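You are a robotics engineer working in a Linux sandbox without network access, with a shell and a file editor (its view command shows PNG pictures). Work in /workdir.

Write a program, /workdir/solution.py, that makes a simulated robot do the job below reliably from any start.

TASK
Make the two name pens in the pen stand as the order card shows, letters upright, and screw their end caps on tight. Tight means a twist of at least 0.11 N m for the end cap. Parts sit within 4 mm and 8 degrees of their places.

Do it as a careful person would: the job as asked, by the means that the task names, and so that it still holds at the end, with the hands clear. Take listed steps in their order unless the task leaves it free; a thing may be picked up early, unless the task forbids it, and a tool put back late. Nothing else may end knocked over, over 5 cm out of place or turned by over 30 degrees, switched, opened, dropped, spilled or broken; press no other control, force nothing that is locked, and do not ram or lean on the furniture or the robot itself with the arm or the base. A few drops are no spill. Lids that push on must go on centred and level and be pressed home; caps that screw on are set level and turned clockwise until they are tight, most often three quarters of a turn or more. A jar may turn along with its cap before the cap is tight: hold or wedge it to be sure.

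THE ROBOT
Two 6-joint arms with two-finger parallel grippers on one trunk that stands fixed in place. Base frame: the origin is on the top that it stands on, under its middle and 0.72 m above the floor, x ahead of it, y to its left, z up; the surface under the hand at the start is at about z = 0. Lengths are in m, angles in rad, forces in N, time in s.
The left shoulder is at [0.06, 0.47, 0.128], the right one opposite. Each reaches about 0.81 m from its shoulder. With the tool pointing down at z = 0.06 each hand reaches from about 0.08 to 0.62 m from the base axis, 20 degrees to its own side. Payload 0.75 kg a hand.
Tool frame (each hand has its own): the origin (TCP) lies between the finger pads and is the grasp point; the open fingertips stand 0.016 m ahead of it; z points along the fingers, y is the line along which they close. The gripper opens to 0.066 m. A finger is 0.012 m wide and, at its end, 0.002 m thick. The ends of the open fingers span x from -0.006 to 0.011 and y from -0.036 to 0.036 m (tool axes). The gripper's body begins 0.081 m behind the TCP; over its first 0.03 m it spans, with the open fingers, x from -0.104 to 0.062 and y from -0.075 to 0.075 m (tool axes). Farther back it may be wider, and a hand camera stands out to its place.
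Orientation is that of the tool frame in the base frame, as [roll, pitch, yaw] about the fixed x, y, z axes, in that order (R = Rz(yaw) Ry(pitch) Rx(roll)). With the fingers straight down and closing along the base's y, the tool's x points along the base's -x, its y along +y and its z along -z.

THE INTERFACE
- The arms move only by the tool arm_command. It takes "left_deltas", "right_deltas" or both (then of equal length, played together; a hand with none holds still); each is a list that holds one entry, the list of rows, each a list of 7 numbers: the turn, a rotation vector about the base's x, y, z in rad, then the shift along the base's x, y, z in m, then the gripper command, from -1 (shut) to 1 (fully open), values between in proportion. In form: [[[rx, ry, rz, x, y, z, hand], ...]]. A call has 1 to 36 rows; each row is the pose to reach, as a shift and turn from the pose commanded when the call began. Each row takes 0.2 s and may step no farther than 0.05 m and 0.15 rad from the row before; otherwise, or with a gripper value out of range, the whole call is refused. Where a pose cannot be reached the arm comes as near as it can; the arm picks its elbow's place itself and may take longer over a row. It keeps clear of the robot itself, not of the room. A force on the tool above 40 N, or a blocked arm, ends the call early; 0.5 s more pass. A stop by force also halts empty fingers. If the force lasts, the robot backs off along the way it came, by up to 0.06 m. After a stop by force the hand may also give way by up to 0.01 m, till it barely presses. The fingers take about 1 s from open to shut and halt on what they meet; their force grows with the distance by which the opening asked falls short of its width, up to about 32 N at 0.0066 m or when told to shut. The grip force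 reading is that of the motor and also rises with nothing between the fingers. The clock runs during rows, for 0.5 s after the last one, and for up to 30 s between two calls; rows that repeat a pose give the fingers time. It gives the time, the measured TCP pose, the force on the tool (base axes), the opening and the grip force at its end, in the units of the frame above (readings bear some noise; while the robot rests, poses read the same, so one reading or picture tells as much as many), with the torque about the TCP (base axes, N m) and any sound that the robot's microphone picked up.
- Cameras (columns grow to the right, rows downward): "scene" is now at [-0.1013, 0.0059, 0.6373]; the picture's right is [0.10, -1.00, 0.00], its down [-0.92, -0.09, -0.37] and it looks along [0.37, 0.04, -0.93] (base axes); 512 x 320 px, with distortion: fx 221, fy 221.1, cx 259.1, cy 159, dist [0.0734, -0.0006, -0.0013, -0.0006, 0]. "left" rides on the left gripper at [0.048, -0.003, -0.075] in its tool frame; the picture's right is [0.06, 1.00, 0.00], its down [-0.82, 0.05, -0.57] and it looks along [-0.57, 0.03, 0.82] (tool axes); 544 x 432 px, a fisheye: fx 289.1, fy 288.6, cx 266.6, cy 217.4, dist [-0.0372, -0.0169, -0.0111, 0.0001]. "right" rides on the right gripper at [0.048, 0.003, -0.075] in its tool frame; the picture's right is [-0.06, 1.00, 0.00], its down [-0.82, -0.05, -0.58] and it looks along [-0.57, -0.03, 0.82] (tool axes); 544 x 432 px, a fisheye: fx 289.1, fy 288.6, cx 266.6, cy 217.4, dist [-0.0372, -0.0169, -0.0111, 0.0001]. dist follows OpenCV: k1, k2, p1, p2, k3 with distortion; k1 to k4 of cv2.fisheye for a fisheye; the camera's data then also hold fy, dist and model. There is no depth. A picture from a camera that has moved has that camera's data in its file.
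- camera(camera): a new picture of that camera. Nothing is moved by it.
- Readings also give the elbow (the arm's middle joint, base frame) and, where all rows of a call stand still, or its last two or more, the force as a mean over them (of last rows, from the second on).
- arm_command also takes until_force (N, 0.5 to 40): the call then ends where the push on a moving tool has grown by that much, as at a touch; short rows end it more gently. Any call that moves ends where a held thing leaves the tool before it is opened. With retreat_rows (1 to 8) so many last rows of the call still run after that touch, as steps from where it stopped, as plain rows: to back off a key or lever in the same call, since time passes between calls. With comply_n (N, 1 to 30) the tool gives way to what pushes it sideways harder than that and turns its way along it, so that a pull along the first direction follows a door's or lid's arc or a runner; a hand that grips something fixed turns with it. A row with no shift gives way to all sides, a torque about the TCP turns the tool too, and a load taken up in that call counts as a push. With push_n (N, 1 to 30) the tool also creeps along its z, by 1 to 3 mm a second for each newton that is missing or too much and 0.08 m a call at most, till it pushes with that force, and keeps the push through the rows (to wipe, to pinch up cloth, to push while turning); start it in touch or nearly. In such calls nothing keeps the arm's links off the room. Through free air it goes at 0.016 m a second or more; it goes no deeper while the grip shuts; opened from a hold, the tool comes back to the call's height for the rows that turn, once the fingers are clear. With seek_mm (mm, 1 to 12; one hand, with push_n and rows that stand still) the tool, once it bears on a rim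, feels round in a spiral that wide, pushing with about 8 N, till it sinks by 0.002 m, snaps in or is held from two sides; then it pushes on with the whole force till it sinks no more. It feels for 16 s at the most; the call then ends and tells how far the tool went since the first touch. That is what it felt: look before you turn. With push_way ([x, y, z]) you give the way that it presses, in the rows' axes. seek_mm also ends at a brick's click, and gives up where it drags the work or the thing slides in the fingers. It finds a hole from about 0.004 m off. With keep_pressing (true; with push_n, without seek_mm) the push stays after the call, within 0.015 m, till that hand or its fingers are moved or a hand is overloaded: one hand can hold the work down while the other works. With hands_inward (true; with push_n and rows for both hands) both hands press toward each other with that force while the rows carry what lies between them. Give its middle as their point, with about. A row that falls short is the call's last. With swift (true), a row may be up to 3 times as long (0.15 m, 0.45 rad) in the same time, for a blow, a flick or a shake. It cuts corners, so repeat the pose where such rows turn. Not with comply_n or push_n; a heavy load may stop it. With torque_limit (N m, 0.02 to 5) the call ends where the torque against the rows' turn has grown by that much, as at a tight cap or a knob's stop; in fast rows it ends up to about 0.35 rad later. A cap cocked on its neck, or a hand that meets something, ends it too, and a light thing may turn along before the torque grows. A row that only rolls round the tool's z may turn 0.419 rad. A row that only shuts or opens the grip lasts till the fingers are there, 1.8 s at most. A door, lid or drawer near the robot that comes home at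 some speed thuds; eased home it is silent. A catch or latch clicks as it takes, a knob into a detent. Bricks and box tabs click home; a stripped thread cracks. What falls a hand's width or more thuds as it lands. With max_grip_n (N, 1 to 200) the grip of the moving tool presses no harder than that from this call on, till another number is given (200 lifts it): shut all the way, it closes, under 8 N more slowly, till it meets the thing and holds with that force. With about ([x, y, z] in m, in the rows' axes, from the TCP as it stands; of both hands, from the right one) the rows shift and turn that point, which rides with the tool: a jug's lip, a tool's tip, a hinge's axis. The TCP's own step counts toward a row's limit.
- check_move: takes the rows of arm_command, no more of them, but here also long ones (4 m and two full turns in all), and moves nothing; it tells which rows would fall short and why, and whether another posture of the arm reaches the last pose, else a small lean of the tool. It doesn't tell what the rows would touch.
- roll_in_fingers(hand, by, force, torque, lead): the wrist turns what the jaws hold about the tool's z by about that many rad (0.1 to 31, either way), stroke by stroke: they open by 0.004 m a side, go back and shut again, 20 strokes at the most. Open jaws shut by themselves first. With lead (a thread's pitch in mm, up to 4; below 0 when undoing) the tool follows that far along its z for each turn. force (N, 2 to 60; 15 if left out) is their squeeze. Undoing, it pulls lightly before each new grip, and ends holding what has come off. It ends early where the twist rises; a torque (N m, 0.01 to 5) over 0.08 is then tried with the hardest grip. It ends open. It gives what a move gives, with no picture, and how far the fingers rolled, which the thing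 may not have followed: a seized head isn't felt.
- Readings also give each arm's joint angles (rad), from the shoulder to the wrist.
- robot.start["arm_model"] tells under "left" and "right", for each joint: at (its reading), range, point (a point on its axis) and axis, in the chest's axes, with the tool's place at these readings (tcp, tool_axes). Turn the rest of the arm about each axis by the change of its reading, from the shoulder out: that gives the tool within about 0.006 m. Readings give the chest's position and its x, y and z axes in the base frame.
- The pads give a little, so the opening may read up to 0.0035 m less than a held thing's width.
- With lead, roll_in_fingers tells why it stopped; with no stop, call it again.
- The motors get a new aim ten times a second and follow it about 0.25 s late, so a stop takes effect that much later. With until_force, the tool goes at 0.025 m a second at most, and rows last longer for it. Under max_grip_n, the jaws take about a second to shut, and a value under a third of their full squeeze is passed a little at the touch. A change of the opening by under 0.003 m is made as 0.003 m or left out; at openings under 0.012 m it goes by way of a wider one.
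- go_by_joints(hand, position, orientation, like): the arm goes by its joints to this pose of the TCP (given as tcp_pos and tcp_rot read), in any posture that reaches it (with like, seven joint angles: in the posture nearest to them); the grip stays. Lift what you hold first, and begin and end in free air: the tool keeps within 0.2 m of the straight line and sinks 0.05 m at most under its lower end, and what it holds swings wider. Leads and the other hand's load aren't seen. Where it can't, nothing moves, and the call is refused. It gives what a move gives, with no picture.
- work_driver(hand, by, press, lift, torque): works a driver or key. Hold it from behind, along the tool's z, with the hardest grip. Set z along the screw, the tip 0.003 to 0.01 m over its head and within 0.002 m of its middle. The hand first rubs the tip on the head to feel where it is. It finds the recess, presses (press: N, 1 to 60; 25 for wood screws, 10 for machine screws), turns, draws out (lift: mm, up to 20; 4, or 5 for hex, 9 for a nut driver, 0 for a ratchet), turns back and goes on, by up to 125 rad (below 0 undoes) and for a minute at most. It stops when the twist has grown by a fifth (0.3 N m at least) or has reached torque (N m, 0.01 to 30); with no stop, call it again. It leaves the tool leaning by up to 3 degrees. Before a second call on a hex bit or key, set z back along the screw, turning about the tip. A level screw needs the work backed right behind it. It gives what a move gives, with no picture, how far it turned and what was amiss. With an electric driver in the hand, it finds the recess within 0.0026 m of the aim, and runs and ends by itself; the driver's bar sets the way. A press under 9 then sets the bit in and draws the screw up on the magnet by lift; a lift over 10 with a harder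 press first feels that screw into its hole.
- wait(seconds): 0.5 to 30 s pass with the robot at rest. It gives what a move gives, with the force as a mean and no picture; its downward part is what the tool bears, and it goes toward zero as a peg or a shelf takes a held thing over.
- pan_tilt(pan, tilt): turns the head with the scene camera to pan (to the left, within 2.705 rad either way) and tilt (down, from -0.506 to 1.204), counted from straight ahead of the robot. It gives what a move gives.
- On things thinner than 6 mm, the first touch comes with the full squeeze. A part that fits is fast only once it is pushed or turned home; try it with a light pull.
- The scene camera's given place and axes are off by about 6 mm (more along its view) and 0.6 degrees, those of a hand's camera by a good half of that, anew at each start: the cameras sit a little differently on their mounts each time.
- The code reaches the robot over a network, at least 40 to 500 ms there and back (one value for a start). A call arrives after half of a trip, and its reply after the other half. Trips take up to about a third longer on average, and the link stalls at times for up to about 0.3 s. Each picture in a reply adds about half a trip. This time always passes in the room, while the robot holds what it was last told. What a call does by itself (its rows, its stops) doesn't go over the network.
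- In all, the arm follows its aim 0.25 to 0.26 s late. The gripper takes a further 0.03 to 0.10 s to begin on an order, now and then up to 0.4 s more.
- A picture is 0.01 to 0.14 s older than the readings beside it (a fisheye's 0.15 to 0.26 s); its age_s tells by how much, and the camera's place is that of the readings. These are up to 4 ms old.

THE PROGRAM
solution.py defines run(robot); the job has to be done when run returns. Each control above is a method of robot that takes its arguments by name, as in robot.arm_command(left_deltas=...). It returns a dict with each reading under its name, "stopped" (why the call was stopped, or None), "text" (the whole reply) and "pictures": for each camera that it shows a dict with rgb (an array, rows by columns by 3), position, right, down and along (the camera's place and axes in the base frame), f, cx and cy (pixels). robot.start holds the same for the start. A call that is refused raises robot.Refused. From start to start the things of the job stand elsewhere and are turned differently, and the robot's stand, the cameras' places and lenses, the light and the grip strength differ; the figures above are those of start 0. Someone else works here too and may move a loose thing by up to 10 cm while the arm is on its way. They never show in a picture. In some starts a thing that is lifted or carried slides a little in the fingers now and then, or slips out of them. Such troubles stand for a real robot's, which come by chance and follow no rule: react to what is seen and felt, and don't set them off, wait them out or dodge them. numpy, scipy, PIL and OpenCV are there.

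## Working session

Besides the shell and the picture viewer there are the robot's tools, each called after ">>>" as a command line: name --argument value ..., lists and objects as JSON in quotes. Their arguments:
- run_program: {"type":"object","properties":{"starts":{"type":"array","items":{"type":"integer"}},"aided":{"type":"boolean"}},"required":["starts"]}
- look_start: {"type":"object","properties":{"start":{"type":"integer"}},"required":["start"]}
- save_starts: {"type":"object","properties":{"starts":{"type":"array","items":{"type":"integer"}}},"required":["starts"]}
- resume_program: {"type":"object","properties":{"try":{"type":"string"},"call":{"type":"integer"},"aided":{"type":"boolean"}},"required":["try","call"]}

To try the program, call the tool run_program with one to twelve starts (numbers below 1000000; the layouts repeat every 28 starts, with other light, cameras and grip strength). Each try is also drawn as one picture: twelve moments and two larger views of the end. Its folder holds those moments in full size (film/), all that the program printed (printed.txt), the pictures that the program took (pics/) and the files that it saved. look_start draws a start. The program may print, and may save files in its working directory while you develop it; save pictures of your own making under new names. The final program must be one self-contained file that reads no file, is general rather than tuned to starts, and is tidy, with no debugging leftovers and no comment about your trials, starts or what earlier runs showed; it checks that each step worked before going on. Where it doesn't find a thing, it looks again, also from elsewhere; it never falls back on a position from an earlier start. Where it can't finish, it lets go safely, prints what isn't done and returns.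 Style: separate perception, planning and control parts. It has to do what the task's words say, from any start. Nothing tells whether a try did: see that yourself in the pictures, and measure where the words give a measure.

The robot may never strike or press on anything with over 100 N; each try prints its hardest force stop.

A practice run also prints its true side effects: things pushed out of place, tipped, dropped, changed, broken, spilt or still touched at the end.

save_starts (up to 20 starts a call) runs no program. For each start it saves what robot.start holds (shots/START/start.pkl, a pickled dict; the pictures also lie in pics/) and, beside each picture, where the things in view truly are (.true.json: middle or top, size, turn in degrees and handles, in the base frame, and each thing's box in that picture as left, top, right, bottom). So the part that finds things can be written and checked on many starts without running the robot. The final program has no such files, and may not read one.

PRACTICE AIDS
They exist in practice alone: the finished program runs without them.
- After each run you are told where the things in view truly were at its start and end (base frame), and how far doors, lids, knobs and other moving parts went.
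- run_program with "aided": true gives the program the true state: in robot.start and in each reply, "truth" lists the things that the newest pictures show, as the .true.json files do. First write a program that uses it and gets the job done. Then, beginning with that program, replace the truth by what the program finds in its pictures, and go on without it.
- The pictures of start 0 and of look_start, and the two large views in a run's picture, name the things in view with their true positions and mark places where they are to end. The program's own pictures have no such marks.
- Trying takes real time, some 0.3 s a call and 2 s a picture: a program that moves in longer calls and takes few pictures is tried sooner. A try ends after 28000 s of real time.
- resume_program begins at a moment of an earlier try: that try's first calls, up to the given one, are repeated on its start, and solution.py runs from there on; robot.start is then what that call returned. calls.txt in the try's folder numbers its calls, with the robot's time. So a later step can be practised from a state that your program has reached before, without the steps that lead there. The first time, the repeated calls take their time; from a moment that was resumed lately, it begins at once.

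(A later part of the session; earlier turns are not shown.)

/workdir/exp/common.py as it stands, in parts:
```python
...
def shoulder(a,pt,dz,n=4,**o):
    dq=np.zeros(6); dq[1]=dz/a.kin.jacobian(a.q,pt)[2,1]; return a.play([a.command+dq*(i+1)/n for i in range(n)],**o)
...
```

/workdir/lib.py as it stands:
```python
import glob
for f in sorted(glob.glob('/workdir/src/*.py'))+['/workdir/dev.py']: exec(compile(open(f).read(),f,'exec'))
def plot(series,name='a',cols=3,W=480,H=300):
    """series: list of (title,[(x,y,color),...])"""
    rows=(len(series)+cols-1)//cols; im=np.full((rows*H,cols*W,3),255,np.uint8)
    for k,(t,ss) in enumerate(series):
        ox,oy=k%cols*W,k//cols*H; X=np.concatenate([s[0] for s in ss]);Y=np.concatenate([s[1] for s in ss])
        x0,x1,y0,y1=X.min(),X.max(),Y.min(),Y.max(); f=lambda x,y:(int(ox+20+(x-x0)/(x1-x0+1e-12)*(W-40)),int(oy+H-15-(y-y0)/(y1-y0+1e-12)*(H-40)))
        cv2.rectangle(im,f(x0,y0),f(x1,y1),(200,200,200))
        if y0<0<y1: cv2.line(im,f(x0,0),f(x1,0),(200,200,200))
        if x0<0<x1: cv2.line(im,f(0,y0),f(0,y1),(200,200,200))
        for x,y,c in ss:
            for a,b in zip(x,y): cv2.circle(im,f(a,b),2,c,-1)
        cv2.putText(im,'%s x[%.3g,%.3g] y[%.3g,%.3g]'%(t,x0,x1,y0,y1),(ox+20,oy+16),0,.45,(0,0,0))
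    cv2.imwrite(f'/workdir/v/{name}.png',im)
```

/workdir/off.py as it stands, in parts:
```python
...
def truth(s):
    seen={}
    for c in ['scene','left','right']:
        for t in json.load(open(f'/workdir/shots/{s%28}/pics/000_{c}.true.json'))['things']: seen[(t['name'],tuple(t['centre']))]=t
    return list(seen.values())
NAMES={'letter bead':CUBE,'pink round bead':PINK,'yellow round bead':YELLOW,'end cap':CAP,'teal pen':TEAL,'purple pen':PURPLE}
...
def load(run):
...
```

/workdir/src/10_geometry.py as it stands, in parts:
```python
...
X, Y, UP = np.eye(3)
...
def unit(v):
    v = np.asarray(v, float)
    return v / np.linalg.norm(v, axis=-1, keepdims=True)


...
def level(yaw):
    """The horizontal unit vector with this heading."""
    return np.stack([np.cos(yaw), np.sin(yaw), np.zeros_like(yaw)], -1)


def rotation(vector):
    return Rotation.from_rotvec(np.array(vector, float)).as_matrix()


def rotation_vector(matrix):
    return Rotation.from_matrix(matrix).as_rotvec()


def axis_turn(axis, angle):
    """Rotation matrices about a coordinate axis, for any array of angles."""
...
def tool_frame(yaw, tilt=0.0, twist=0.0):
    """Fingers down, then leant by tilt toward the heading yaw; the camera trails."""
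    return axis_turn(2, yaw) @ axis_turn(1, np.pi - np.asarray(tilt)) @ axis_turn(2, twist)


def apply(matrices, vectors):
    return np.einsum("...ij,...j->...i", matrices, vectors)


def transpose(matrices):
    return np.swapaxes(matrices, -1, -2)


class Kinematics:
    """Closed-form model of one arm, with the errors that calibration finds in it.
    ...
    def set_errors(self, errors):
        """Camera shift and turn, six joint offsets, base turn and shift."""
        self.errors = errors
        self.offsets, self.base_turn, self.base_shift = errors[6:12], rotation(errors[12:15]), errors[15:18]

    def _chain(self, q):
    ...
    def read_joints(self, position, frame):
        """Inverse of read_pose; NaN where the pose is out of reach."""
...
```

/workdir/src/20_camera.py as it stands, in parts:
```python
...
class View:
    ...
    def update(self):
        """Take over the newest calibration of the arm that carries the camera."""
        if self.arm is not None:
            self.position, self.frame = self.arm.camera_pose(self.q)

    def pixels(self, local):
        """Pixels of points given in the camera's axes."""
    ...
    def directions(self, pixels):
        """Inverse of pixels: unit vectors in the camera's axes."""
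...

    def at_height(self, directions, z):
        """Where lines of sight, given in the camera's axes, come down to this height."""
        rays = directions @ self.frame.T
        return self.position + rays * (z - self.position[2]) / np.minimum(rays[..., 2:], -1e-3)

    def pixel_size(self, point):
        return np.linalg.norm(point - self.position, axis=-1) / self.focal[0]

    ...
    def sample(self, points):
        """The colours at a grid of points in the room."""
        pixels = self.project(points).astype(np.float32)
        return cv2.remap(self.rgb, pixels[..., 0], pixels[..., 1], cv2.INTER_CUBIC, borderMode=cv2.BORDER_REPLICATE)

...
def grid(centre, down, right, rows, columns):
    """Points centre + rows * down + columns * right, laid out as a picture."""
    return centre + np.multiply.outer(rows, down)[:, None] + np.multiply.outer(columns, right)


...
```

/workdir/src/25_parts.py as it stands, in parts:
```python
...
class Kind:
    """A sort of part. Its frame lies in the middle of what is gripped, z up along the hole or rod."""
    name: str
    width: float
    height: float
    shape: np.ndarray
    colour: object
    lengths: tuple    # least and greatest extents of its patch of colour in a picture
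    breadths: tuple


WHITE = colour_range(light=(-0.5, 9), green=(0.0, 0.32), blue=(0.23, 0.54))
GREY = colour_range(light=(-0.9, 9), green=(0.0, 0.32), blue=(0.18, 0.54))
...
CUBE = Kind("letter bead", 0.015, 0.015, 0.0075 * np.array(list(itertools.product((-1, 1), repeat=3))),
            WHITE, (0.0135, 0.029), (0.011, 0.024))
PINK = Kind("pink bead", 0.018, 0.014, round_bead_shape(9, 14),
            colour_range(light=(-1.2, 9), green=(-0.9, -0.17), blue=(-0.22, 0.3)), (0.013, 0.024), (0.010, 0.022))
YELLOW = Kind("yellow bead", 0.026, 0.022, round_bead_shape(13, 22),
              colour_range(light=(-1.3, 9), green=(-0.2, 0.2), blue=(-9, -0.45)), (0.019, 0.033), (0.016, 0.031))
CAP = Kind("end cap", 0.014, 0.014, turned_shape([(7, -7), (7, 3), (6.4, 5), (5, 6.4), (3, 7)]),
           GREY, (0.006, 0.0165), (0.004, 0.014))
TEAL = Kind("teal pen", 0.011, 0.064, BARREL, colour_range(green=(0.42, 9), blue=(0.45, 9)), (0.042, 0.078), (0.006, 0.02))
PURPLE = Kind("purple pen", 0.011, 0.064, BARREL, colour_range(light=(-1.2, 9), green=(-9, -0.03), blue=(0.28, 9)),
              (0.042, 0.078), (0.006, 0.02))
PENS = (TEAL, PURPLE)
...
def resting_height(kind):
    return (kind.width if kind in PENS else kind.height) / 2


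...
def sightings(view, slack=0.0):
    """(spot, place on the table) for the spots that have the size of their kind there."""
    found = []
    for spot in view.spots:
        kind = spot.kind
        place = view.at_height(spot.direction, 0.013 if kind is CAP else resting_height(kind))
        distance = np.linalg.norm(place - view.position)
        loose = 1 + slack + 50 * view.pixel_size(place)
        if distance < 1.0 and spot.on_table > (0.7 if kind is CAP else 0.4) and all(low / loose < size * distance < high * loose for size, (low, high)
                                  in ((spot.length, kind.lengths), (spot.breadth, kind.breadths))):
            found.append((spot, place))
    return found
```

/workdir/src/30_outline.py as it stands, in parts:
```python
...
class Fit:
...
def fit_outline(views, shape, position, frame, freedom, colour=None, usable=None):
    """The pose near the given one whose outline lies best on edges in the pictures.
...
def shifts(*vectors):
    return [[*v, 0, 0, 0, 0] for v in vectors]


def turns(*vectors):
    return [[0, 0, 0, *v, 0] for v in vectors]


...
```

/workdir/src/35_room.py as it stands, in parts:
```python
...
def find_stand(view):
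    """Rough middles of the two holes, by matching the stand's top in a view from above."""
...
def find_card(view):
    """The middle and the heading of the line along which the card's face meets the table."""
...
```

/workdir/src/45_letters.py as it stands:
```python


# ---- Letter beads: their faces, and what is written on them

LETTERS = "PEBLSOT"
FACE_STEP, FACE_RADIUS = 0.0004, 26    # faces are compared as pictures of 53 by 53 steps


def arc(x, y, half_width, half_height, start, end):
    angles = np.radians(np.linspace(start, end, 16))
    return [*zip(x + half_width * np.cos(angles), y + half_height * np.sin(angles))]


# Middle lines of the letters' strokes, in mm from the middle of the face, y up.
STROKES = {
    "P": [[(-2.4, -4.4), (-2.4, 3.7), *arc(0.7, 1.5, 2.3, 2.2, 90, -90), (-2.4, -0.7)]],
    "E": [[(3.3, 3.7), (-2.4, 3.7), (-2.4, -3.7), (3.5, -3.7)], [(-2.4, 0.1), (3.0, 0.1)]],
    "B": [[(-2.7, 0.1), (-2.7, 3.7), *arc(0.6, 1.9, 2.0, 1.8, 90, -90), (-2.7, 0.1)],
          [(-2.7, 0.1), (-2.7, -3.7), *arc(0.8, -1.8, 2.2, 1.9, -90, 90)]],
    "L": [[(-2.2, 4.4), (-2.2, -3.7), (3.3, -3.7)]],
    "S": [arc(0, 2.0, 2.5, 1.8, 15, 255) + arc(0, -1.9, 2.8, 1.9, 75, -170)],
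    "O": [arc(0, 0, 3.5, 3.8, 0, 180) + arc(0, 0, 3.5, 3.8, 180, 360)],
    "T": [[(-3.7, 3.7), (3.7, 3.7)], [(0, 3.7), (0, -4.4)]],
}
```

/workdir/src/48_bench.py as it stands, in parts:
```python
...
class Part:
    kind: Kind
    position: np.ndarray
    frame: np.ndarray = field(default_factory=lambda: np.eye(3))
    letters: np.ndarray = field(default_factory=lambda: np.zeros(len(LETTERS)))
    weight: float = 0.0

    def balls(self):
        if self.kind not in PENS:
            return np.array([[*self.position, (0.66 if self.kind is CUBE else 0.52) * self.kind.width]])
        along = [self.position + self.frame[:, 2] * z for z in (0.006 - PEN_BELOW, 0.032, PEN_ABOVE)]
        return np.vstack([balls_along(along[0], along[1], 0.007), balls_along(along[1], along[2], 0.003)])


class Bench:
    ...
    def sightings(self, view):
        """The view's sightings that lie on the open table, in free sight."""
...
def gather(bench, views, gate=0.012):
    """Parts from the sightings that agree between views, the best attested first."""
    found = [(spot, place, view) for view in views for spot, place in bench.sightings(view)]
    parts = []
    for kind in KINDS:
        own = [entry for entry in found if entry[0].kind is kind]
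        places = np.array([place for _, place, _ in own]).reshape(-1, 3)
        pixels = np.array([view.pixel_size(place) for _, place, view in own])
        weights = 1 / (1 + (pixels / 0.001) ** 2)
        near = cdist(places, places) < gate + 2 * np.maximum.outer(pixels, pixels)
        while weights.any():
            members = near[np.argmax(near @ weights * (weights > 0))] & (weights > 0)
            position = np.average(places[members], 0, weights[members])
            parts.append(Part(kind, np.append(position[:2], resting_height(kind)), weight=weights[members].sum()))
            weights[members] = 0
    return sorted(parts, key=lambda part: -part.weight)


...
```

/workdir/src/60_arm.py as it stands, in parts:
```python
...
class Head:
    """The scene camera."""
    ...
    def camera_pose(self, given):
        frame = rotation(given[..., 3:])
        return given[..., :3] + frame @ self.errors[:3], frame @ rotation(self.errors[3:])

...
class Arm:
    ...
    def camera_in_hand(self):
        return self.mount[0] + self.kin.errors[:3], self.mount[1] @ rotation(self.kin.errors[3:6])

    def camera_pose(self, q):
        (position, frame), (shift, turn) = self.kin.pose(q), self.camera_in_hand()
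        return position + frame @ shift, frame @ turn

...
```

```bash
cd /workdir; cat exp/c1.py | cut -c1-240 | head -30; python3 - <<'E'
def sub(f,a,b):
    s=open(f).read(); assert s.count(a)==1,(f,a,s.count(a)); open(f,'w').write(s.replace(a,b))
sub('src/25_parts.py','''        place = view.at_height(spot.direction, 0.013 if kind is CAP else resting_height(kind))
''','''        place = view.at_height(spot.direction, 0.0135 if kind in (CUBE, CAP) else resting_height(kind))
        place[2] = resting_height(kind)
''')
E
cat >> src/45_letters.py <<'E'
FACE_SPAN = np.arange(-FACE_RADIUS, FACE_RADIUS + 1) * FACE_STEP
FACE_NORMALS = np.vstack([np.eye(3), -np.eye(3)])


def disc(radius):
    return np.clip(0.5 + (radius - np.hypot(*np.meshgrid(FACE_SPAN, FACE_SPAN))) / 0.0008, 0, 1).astype(np.float32)


def letter_ink(letter):
    ink = np.zeros((8 * len(FACE_SPAN),) * 2, np.uint8)
    for stroke in STROKES[letter]:
        points = (np.array(stroke) * [1, -1] * 0.001 / FACE_STEP + FACE_RADIUS + 0.5) * 8
        cv2.polylines(ink, [points.astype(np.int32)], False, 1, thickness=int(8 * 0.0016 / FACE_STEP))
    return cv2.resize(ink.astype(np.float32), None, fx=1 / 8, fy=1 / 8, interpolation=cv2.INTER_AREA)


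def top_model(yaw):
    edge = np.abs(grid(np.zeros(3), X, Y, FACE_SPAN, FACE_SPAN) @ axis_turn(2, yaw)).max(-1)
    return np.clip(0.5 + (0.0073 - edge) / 0.0008, 0, 1).astype(np.float32) - 1.3 * disc(0.0018)


INKS = [letter_ink(letter) for letter in LETTERS]
TOP_YAWS = np.radians(np.arange(0, 90, 3))
TOP_MODELS = [top_model(yaw) for yaw in TOP_YAWS]


def best_match(picture, model):
    """The best correlation of a model with a picture, and its offset from the middle in rows and columns."""
    scores = np.pad(cv2.matchTemplate(picture, model, cv2.TM_CCOEFF_NORMED), 1, "reflect")
    row, column = np.add(np.unravel_index(scores[1:-1, 1:-1].argmax(), np.subtract(scores.shape, 2)), 1)
    before, peak, after = np.transpose([scores[row - 1:row + 2, column], scores[row, column - 1:column + 2]])
    fine = 0.5 * (before - after) / np.minimum(before - 2 * peak + after, -1e-9)
    return peak[0], [row, column] + fine - (np.array(scores.shape) - 1) / 2


def face_picture(view, centre, down, right, radius):
    span = np.arange(-radius, radius + 1) * FACE_STEP
    return np.sqrt(view.sample(grid(centre, down, right, span, span))[..., 2].clip(0))


def fit_cube(view, position, reach):
    """A cube on the table, by its bright top."""
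    picture = face_picture(view, position + UP * CUBE.height / 2, X, Y, FACE_RADIUS + int(reach / FACE_STEP))
    scores, offsets = zip(*(best_match(picture, model) for model in TOP_MODELS))
    best = np.argmax(scores)
    return Fit(position + np.append(offsets[best] * FACE_STEP, 0), axis_turn(2, TOP_YAWS[best]), scores[best])


def read_cube(view, position, frame):
    """Evidence for each letter (columns) with each of the cube's faces (rows) as its upper one."""
    evidence, axes = np.zeros((len(FACE_NORMALS), len(LETTERS))), FACE_NORMALS @ frame.T
    sight, pixel = unit(view.position - position), view.pixel_size(position)
    for normal in axes[axes @ sight > 0.25]:
        weight = min(1.0, (CUBE.width * (normal @ sight) / pixel / 20) ** 2)
        for row, up in zip(evidence, axes):
            is_end = abs(up @ normal) > 0.5
            up = axes[np.argmin(np.abs(axes @ normal))] if is_end else up
            right = np.cross(up, normal)
            picture = face_picture(view, position + normal * CUBE.width / 2, -up, right, 18)
            blurs = [0.6 * pixel / FACE_STEP / np.linalg.norm(np.cross(sight, way)) for way in (right, up)]
            models = [cv2.GaussianBlur(-ink, (0, 0), blurs[0], sigmaY=blurs[1])[12:-12, 12:-12]
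                      for ink in ([disc(0.0018)] if is_end else INKS)]
            row -= weight * np.log(1.02 - np.maximum([best_match(picture, model)[0] for model in models], 0) ** 2)
    return evidence
E
cat > src/49_calibration.py <<'E'


# ---- Calibration of both arms and the scene camera on the beads that lie about

MARK_KINDS = (CUBE, PINK, YELLOW, TEAL, PURPLE)
FINGERTIPS = np.array([[0.0095, -0.033, 0.016], [0.0095, 0.033, 0.016]])    # their near corners, wide open


def find_fingertips(arm, views):
    """The directions in which the hand's camera sees the corners of its open fingers."""
    backdrop = np.percentile([view.rgb.mean(2) for view in views], 80, axis=0)
    corners = []
    for tip in FINGERTIPS:
        column, row = arm.lens.pixels((tip - arm.mount[0]) @ arm.mount[1]).astype(int) - 40
        patch = cv2.resize(backdrop[row:row + 80, column:column + 80], None, fx=4, fy=4, interpolation=cv2.INTER_CUBIC)
        rows, columns = np.nonzero(patch < np.percentile(patch, [2, 90]).mean())
        best = np.argmin(rows + 0.6 * np.sign(tip[1]) * columns)
        corners.append([column + (columns[best] - 1.5) / 4, row + (rows[best] - 1.5) / 4])
    return arm.lens.directions(corners)


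@dataclass
class Match:
    """A mark as one view shows it."""
    view: View
    mark: Part
    direction: np.ndarray
    doubt: float


def match_roughly(view, marks):
    """The marks that an uncalibrated view shows, told by their pattern."""
    found = [(spot.kind, place) for spot, place in sightings(view, slack=0.15) if spot.kind in MARK_KINDS]
    if len(found) < 4:
        return []
    seen, expected = view.toward([place for _, place in found]), view.toward([mark.position for mark in marks])
    unlike = 9.0 * np.array([[mark.kind is not kind for kind, _ in found] for mark in marks])
    best = 3.0, []
    for i, j in np.argwhere(cdist(expected, seen) + unlike < 0.2):
        turn = rotation(np.cross(expected[i], seen[j]))
        for gate in (0.07, 0.05, 0.035):
            misses = cdist(expected @ turn.T, seen) + unlike
            rows, columns = linear_sum_assignment(np.minimum(misses, gate))
            near = misses[rows, columns] < gate
            rows, columns = rows[near], columns[near]
            if len(rows) < 3:
                break
            turn = Rotation.align_vectors(seen[columns], expected[rows])[0].as_matrix()
        score = (1 - 0.5 * misses[rows, columns] / gate).sum() - 3 * np.linalg.norm(rotation_vector(turn))
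        if score > best[0]:
            best = score, [Match(view, marks[row], seen[column], 3.0) for row, column in zip(rows, columns)]
    return best[1]


def match_closely(mark):
    """A mark in the views that sighted it, measured finely where they are sharp enough."""
    matches = []
    for view, place in mark.sighted:
        fit = locate(view, Part(mark.kind, place), 0.004) if mark.kind not in PENS and view.pixel_size(place) < 0.0016 else None
        is_fine = fit is not None and fit.score > mark.kind.least_score
        matches.append(Match(view, mark, view.toward(fit.position if is_fine else place), 1.0 if is_fine else 4.0))
    return matches


def adjust(arms, head, marks, matches):
    """Bundle adjustment of the arms' errors, the head's error and the marks' places."""
    groups = [[match for match in matches if match.view.arm is owner] for owner in (*arms, head)]
    data = [(owner, *map(np.array, zip(*[(m.view.q, marks.index(m.mark), m.direction, m.doubt) for m in group])))
            for owner, group in zip((*arms, head), groups) if group]
    places = np.array([mark.position for mark in marks])
    spread = np.concatenate([Kinematics.ERROR_SPREAD] * 2 + [Head.ERROR_SPREAD, np.full(2 * len(marks), 0.03)])

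    def take(x):
        x = x * spread
        for arm, errors in zip(arms, x[:36].reshape(2, 18)):
            arm.kin.set_errors(errors)
        head.errors = x[36:42]
        return places + np.pad(x[42:].reshape(-1, 2), ((0, 0), (0, 1)))

    def residuals(x):
        points, parts = take(x), [x]
        for arm in arms:
            position, frame = arm.camera_in_hand()
            parts.append((unit((FINGERTIPS - position) @ frame) - arm.fingertips).ravel() / 0.002)
        for owner, q, numbers, seen, doubt in data:
            position, frame = owner.camera_pose(q)
            lines = apply(transpose(frame), points[numbers] - position)
            misses = (unit(lines) - seen) / (doubt * (0.0011 + 0.0003 / np.linalg.norm(lines, axis=1)))[:, None]
            squares = (misses ** 2).sum(1, keepdims=True) / 4 + 1e-12
            parts.append((misses * np.sqrt(np.log1p(squares) / squares)).ravel())
        return np.concatenate(parts)

    first = np.concatenate([arms[0].kin.errors, arms[1].kin.errors, head.errors, np.zeros(2 * len(marks))]) / spread
    for mark, place in zip(marks, take(least_squares(residuals, first, max_nfev=60).x)):
        mark.position = place


def calibrate(arms, head, bench, overviews, views):
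    for arm in arms:
        arm.fingertips = find_fingertips(arm, [view for view in views if view.arm is arm])
    marks = [part for part in gather(bench, overviews) if part.kind in MARK_KINDS]
    matches = [match for view in views for match in match_roughly(view, marks)]
    matches += [match for mark in marks for match in match_closely(mark)]
    for again in (True, True, False):
        adjust(arms, head, marks, matches)
        for view in overviews + views:
            view.update()
        if again:
            marks = [part for part in gather(bench, overviews + views) if part.kind in MARK_KINDS and len(part.sighted) > 2]
            matches = [match for mark in marks for match in match_closely(mark)]
    return matches
E
rm src/40_calibration.py
python3 - <<'E'
def sub(f,a,b):
    s=open(f).read(); assert s.count(a)==1,(f,a,s.count(a)); open(f,'w').write(s.replace(a,b))
sub('src/20_camera.py','''    def at_height(self''','''    def toward(self, points):
        return unit((np.asarray(points) - self.position) @ self.frame)

    def at_height(self''')
sub('src/25_parts.py','''    breadths: tuple

''','''    breadths: tuple
    least_score: float    # of a fit that can be believed

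''')
sub('src/25_parts.py','(0.0135, 0.029), (0.011, 0.024))','(0.0135, 0.029), (0.011, 0.024), 0.72)')
sub('src/25_parts.py','(0.013, 0.024), (0.010, 0.022))','(0.013, 0.024), (0.010, 0.022), 0.4)')
sub('src/25_parts.py','(0.019, 0.033), (0.016, 0.031))','(0.019, 0.033), (0.016, 0.031), 0.4)')
sub('src/25_parts.py','(0.006, 0.0165), (0.004, 0.014))','(0.006, 0.0165), (0.004, 0.014), 0.3)')
sub('src/25_parts.py','(0.042, 0.078), (0.006, 0.02))\nPURPLE','(0.042, 0.078), (0.006, 0.02), 0.4)\nPURPLE')
sub('src/25_parts.py','(0.042, 0.078), (0.006, 0.02))\nPENS','(0.042, 0.078), (0.006, 0.02), 0.4)\nPENS')
sub('src/48_bench.py','''    weight: float = 0.0
''','''    weight: float = 0.0
    sighted: list = field(default_factory=list)    # (view, place)
''')
sub('src/48_bench.py','''            parts.append(Part(kind, np.append(position[:2], resting_height(kind)), weight=weights[members].sum()))
''','''            sighted = [(own[i][2], places[i]) for i in np.flatnonzero(members)]
            parts.append(Part(kind, position, weight=weights[members].sum(), sighted=sighted))
''')
s=open('src/48_bench.py').read()
s+='''

def locate(view, part, reach):
    """The pose of a part on the table, as one close picture shows it."""
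    if part.kind is CUBE:
        return fit_cube(view, part.position, reach)
    freedom = shifts(X * reach, Y * reach) + (turns(UP * 0.12) if part.kind in PENS else [])
    return fit_outline([view], part.kind.shape, part.position, part.frame, freedom, None if part.kind is CAP else part.kind.colour)
'''
open('src/48_bench.py','w').write(s)
E
cat > t_cal.py <<'E'
from off import *
for run in sys.argv[1:]:
    s=int(run.split('start')[1]); w,scenes,views,calls=load(run); b=w.bench; t=time.time()
    b.card,b.holes=find_card(scenes[1]),find_stand(scenes[1]); views=views[:24]; scenes=scenes[:2]
    ms=calibrate(w.arms,w.head,b,scenes,views)
    for d in (1,4):
        res=np.array([np.linalg.norm(m.view.toward(m.mark.position)-m.direction)*289 for m in ms if m.doubt==d])
        print(run,len(res),'px res',np.percentile(res,[50,80,95]),time.time()-t)
    for a in w.arms: print((a.kin.errors*1e3).round(1))
    T=truth(s); E=[]
    for p in {m.mark for m in ms}:
        d=[np.array(t['centre'])-p.position for t in T if NAMES.get(t['name']) is p.kind]
        e=min(d,key=np.linalg.norm) if d else np.ones(3)
        if p.kind not in PENS and np.linalg.norm(e)<.015: E.append(e[:2]*1e3)
    print(len(E),np.mean(E,0),np.std(E,0))
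    pickle.dump(([a.kin.errors for a in w.arms],w.head.errors),open(f'runs/{run}/cal.pkl','wb'))
E
python3 t_cal.py 038_start3 038_start12 036_start0 036_start7
```

```text
def run(robot):
    L,R=setup(robot,2,'/workdir/runs/021_start2/cmd.pkl')
    T=HT+[0,0,.15]; rod=find_rod([L.look(),R.look()],T); print(rod.position,rod.frame[:,2],rod.score); T=rod.position
    pen=[balls_along(HT,T,.01)]
    travel(L,R,L.kin.joints(np.array([.25,.35,.2]),tool_frame(-.5)),extra=pen)
    tip=np.array([.0015,0,.0115]); ims=[]
    def pick(a,o,c,yaw):
        F=tool_frame(yaw); p=c+[0,0,.002]-F@tip
        a.grip=0.; travel(a,o,a.kin.joints(p+[0,0,.05],F),extra=pen); ims.append(side(a.look(),c,.015,(-.015,.015),.00012)[0]); lower(a,p,F); ims.append(side(a.look(),c,.015,(-.015,.015),.00012)[0]); a.set_opening(0); print(info(a))
        P,Fr=a.pose(); mid=Fr.T@(c-P); mid[1]=0; print(mid); ims.append(side(a.look(),c,.015,(-.015,.015),.00012)[0]); line(a,p+[0,0,.05]); return mid
    mid=pick(R,L,np.array([.173,-.311,.007]),1.)
    c=np.array([.17,.03,.007]); F=tool_frame(1.2); p=c-F@mid; travel(R,L,R.kin.joints(p+[0,0,.05],F),extra=pen); lower(R,p,F); c=R.point(mid); c[2]=.007; R.set_opening(.03); line(R,p+[0,0,.05])
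    # holder
    G=HT+[0,0,.02]; F=tool_frame(.6,1.1); ph=G-F@[.003,0,.010]; R.set_opening(.04); travel(R,L,R.kin.joints(ph+[0,-.15,.15],F),extra=pen)
    mid=pick(L,R,c,-1.2)
    F=tool_frame(-1.2); travel(L,R,L.kin.joints(T+[0,0,.06]-F@mid,F),extra=pen); line(L,T+[0,0,.027]-F@mid)
    travel(R,L,R.kin.joints(ph-.05*level(np.array(.6)),tool_frame(.6,1.1)),extra=pen)
    ims.append(side(L.look(),T+[0,0,.012],.015,(-.015,.015),.00012)[0]); print(info(L),L.q); R.look()
    save('m',np.hstack(ims)); pickle.dump((T,mid,ph),open('b.pkl','wb')); finish(L,R)
038_start3 83 px res [0.3845 0.6812 1.0509] 6.440631866455078
038_start3 75 px res [0.5655 1.3229 2.9142] 6.441509246826172
[   0.5    6.7    2.    -3.9    3.9    1.1    0.7    6.8   -4.2   -1.1    5.1 -104.2   -0.1   -5.2    0.4   -1.2    3.6    1.5]
[  0.2   2.1  -2.4  -1.9  -2.8  -0.7 -12.6   3.7 -16.8  72.7  24.7 -11.3   9.5   4.9  -8.1   1.4  -3.1  -1.4]
13 [-0.0796 -3.126 ] [0.6311 0.7121]
038_start12 104 px res [0.494  0.6705 1.2738] 7.079490900039673
038_start12 68 px res [0.786  1.5501 2.9749] 7.080264091491699
[ 2.9  1.1 -0.1 -7.4  6.2 -1.4  4.9 12.4 -2.  11.1 13.   1.  -1.  -7.9  3.2  1.7  3.7  2.4]
[  1.6   0.3   6.7  -3.5   3.2   5.2   3.1 -11.2  -2.1  31.4 -55.1 -48.3  -2.8   6.5   2.   -1.3  -1.7   0.1]
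13 [-3.7152 -5.4202] [1.6081 1.3557]
036_start0 83 px res [ 1.8461  6.0059 11.5416] 7.481535911560059
036_start0 72 px res [ 1.3092  3.9481 11.6037] 7.482357978820801
[ -2.8   1.3   5.2 -10.   -3.6  -3.2  -0.3 -11.9   4.9  -8.2 -48.7  35.5   0.5  -6.9  -0.2   0.6   2.9  -1.8]
[  3.2   2.6  -0.1  -4.8   0.5  -1.1 -10.1  -7.1 -10.6  -6.3  29.2  36.2  -1.5   9.   -6.5   1.   -0.4  -0.2]
13 [-6.8044  0.5974] [2.3389 1.8101]
036_start7 77 px res [0.5306 0.996  1.9308] 6.063592195510864
036_start7 67 px res [0.7081 1.6633 3.4149] 6.064354181289673
[ -2.5  -1.6  -1.4  -1.3   3.9   1.5  -7.7  -1.2  -1.4  34.8 -23.9  34.6   5.6   1.1  -4.9   0.2   0.3   2. ]
[ -1.1  -1.7   4.3   1.6  -2.4   3.3   1.7   9.2  -3.1 -26.1  -4.8  37.    0.2  -2.7   1.1   0.4   2.3   0.1]
13 [-3.868  -2.1058] [0.8232 0.4229]
```

```bash
cd /workdir; cat > t_mod.py <<'E'
from off import *
def torques(k,q):
    el,wr,tcp,F=k._chain(q); c=wr+.08*F[...,2]; g=-UP
    ax1=level(q[...,0]+np.pi/2); fore=unit(wr-el); ax4=(axis_turn(2,q[...,0])@axis_turn(1,q[...,1]+q[...,2])@axis_turn(2,q[...,3]))[...,1]
    T=lambda p,o,a,m:m*(np.cross(p-o,g)*a).sum(-1)
    t4=T(c,wr,ax4,1);t3=T(c,wr,fore,1);t2=T(c,el,ax1,1)+T((el+wr)/2,el,ax1,1);t1=T(c,0,ax1,1)+T((el+wr)/2,0,ax1,1)+T(el,0,ax1,1)
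    return np.stack([t1,t2,t3,t4],-1)
for run in sys.argv[1:]:
    s=int(run.split('start')[1]); w,scenes,views,calls=load(run); b=w.bench
    b.card,b.holes=find_card(scenes[1]),find_stand(scenes[1]); views=views[:24]
    ms=[m for m in calibrate(w.arms,w.head,b,scenes[:2],views) if m.doubt==1]
    T=truth(s); marks=list({m.mark for m in ms}); P0=np.array([min([t['centre'] for t in T],key=lambda c:np.linalg.norm(c-m.position))[:2]+[m.position[2]] for m in marks])
    D=[(a,*map(np.array,zip(*[(m.view.q,marks.index(m.mark),m.direction) for m in ms if m.view.arm is a]))) for a in w.arms]
    for name,base,fl,ln,bl,mk in (('base',1,0,0,0,.03),('base',1,0,0,0,.0004),('none',0,0,0,0,.0004),('flex',0,1,0,0,.0004),('flex+back',0,1,0,1,.0004),('flex+len',0,1,1,0,.0004),('all',1,1,1,1,.0004),('flex',0,1,0,0,.03)):
        sp=np.concatenate([Kinematics.ERROR_SPREAD*np.r_[np.ones(12),np.full(6,base+1e-3)],np.full(4,.05*fl),np.full(3,.003*ln),np.full(4,.005*bl)]); S=np.concatenate([sp,sp,np.full(2*len(marks),mk)])
        L0=[(a.kin.upper,a.kin.fore,a.kin.hand) for a in w.arms]
        def res(x,show=False):
            e=x*S; P=P0+np.pad(e[58:].reshape(-1,2),((0,0),(0,1))); out=[x]; pr=[]; zs=[]
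            for (a,q,n,d),ee,l0 in zip(D,e[:58].reshape(2,29),L0):
                a.kin.set_errors(ee[:18]); a.kin.upper,a.kin.fore,a.kin.hand=l0+ee[22:25]
                cam=lambda q:a.camera_pose(q+np.pad(torques(a.kin,q)*ee[18:22]+np.tanh(torques(a.kin,q)/.01)*ee[25:29],((0,0),(1,1))))
                p,F=cam(q); c,f=a.camera_in_hand(); out.append((unit((FINGERTIPS-c)@f)-a.fingertips).ravel()/.002)
                m=unit(apply(transpose(F),P[n]-p))-d; pr+=list(np.linalg.norm(m,axis=1)*289); m=m/.0015; sq=(m**2).sum(1,keepdims=True)/4+1e-12; out.append((m*np.sqrt(np.log1p(sq)/sq)).ravel())
                if show:
                    sg=np.sign(a.kin.shoulder[1]); G=np.array([[.15,.3*sg,.01],[.35,.2*sg,.01],[.3,0,.01],[.25,0,.2]]); qq=a.kin.read_joints(G,tool_frame(-sg*.8,.5)); zs.append((cam(qq)[0][:,2]*1e3).round(1))
                a.kin.upper,a.kin.fore,a.kin.hand=l0
            if show: print('%-10s %.4f cost %.0f px %.2f %.2f'%(name,mk,(np.concatenate(out)**2).sum(),*np.percentile(pr,[50,90])),*zs,(e[18:29]*1e3).round(0),(e[47:58]*1e3).round(0))
            return np.concatenate(out)
        x0=np.zeros(len(S)); x0[:12]=w.arms[0].kin.errors[:12]/sp[:12]; x0[29:41]=w.arms[1].kin.errors[:12]/sp[:12]
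        res(least_squares(res,x0).x,True)
E
python3 t_mod.py 038_start3 038_start12
```

```text
base       0.0300 cost 127 px 0.32 0.88 [ 51.7  51.   49.9 240.1] [ 56.3  56.   58.  249.3] [-0. -0.  0.  0.  0.  0. -0. -0. -0.  0.  0.] [-0.  0.  0.  0.  0.  0.  0.  0.  0.  0.  0.]
base       0.0004 cost 144 px 0.35 0.80 [ 50.8  50.8  50.2 240.2] [ 56.1  55.9  57.8 249. ] [ 0. -0.  0.  0. -0.  0. -0.  0.  0.  0. -0.] [-0. -0.  0. -0. -0. -0.  0.  0. -0. -0.  0.]
none       0.0004 cost 280 px 0.64 1.97 [ 50.1  50.2  50.3 240.3] [ 56.   58.5  59.9 249.9] [-0. -0.  0. -0.  0.  0. -0.  0.  0. -0. -0.] [ 0.  0. -0. -0.  0. -0. -0.  0.  0.  0. -0.]
flex       0.0004 cost 250 px 0.58 1.56 [ 50.5  50.1  49.2 239.2] [ 57.1  59.5  59.2 248.6] [  5.  12. -32. -46.   0.   0.   0.   0.   0.  -0.   0.] [ 9. 38. 48.  4.  0.  0. -0. -0.  0.  0.  0.]
flex+back  0.0004 cost 244 px 0.62 1.46 [ 50.4  50.1  49.5 239.5] [ 57.3  59.7  59.2 248.7] [  3.  10.  -8. -72.   0.  -0.  -0.  -0.  -0.  -1.   1.] [ 11.  39.  34. -26.  -0.  -0.  -0.  -2.  -2.   2.   2.]
flex+len   0.0004 cost 219 px 0.49 1.31 [ 49.6  48.5  47.8 238.2] [ 56.5  58.4  59.4 248.8] [  1.   2. -41. -45.  -0.  -1.  -2.  -0.   0.  -0.   0.] [ -3.  31. -20. -32.  -2.  -2.  -3.  -0.   0.  -0.   0.]
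all        0.0004 cost 130 px 0.32 0.75 [ 50.9  50.7  49.8 239.7] [ 55.1  55.   56.5 247.9] [  2.   4. -18. -22.  -0.   0.  -1.   0.  -0.   1.   1.] [  2.  -0.  20. -36.   0.   0.  -1.   0.  -2.  -2.   1.]
flex       0.0300 cost 197 px 0.56 1.17 [ 50.1  50.1  49.3 239. ] [ 57.4  57.9  57.1 248. ] [  4.  16.  -7. -32.  -0.  -0.   0.  -0.  -0.   0.  -0.] [ 8. 10. 33. 17.  0.  0. -0.  0. -0.  0.  0.]
base       0.0300 cost 177 px 0.39 0.74 [ 52.6  51.6  50.  239.9] [ 48.3  50.   51.1 241.2] [ 0.  0.  0.  0. -0. -0. -0. -0.  0. -0. -0.] [-0.  0. -0.  0. -0.  0.  0.  0. -0.  0.  0.]
base       0.0004 cost 199 px 0.40 0.74 [ 52.2  51.5  49.8 239.7] [ 48.5  49.9  51.  241.1] [-0. -0.  0.  0. -0. -0.  0.  0.  0.  0. -0.] [-0.  0.  0. -0. -0.  0.  0. -0.  0.  0.  0.]
none       0.0004 cost 564 px 0.94 3.03 [ 51.3  51.1  51.3 241.4] [ 44.3  48.5  49.6 237.8] [ 0. -0.  0. -0. -0. -0. -0.  0.  0.  0. -0.] [ 0.  0.  0. -0. -0.  0. -0. -0. -0.  0. -0.]
flex       0.0004 cost 510 px 0.74 2.22 [ 51.3  50.5  50.2 240. ] [ 45.3  50.1  51.2 237.5] [  -1.   13.  -70. -105.    0.    0.    0.   -0.    0.   -0.   -0.] [ -4.  55. 108.  30.   0.  -0.   0.   0.  -0.   0.  -0.]
flex+back  0.0004 cost 476 px 0.69 2.08 [ 51.2  50.4  50.1 240.2] [ 46.5  53.8  54.2 241.8] [  -0.    4. -130.  -51.   -0.   -0.    0.    0.   -0.    2.   -2.] [16. 29. -1.  5.  0. -0.  0. -5.  2. 12. -6.]
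flex+len   0.0004 cost 401 px 0.43 1.93 [ 49.9  48.5  47.7 238. ] [ 46.7  48.6  50.3 242.5] [  0.   3. -72. -90.   1.   0.  -2.  -0.   0.  -0.   0.] [ -1. -81.  40. -18.  -7.  -6.  -4.  -0.   0.   0.  -0.]
all        0.0004 cost 160 px 0.31 0.63 [ 50.9  50.3  48.5 238.2] [ 46.   47.5  48.5 238.6] [  1.   7. -22. -10.  -0.   0.  -2.   1.  -0.   1.  -1.] [ -4.  -1. -19. -21.   0.  -2.  -2.  -2.  -0.  -0.  -2.]
flex       0.0300 cost 293 px 0.47 1.49 [ 51.   50.7  49.5 239.1] [ 47.9  51.   51.4 240.1] [  7.  19. -35. -70.   0.  -0.  -0.  -0.   0.   0.  -0.] [  2.  32. 109. -21.  -0.   0.   0.  -0.  -0.  -0.  -0.]
```

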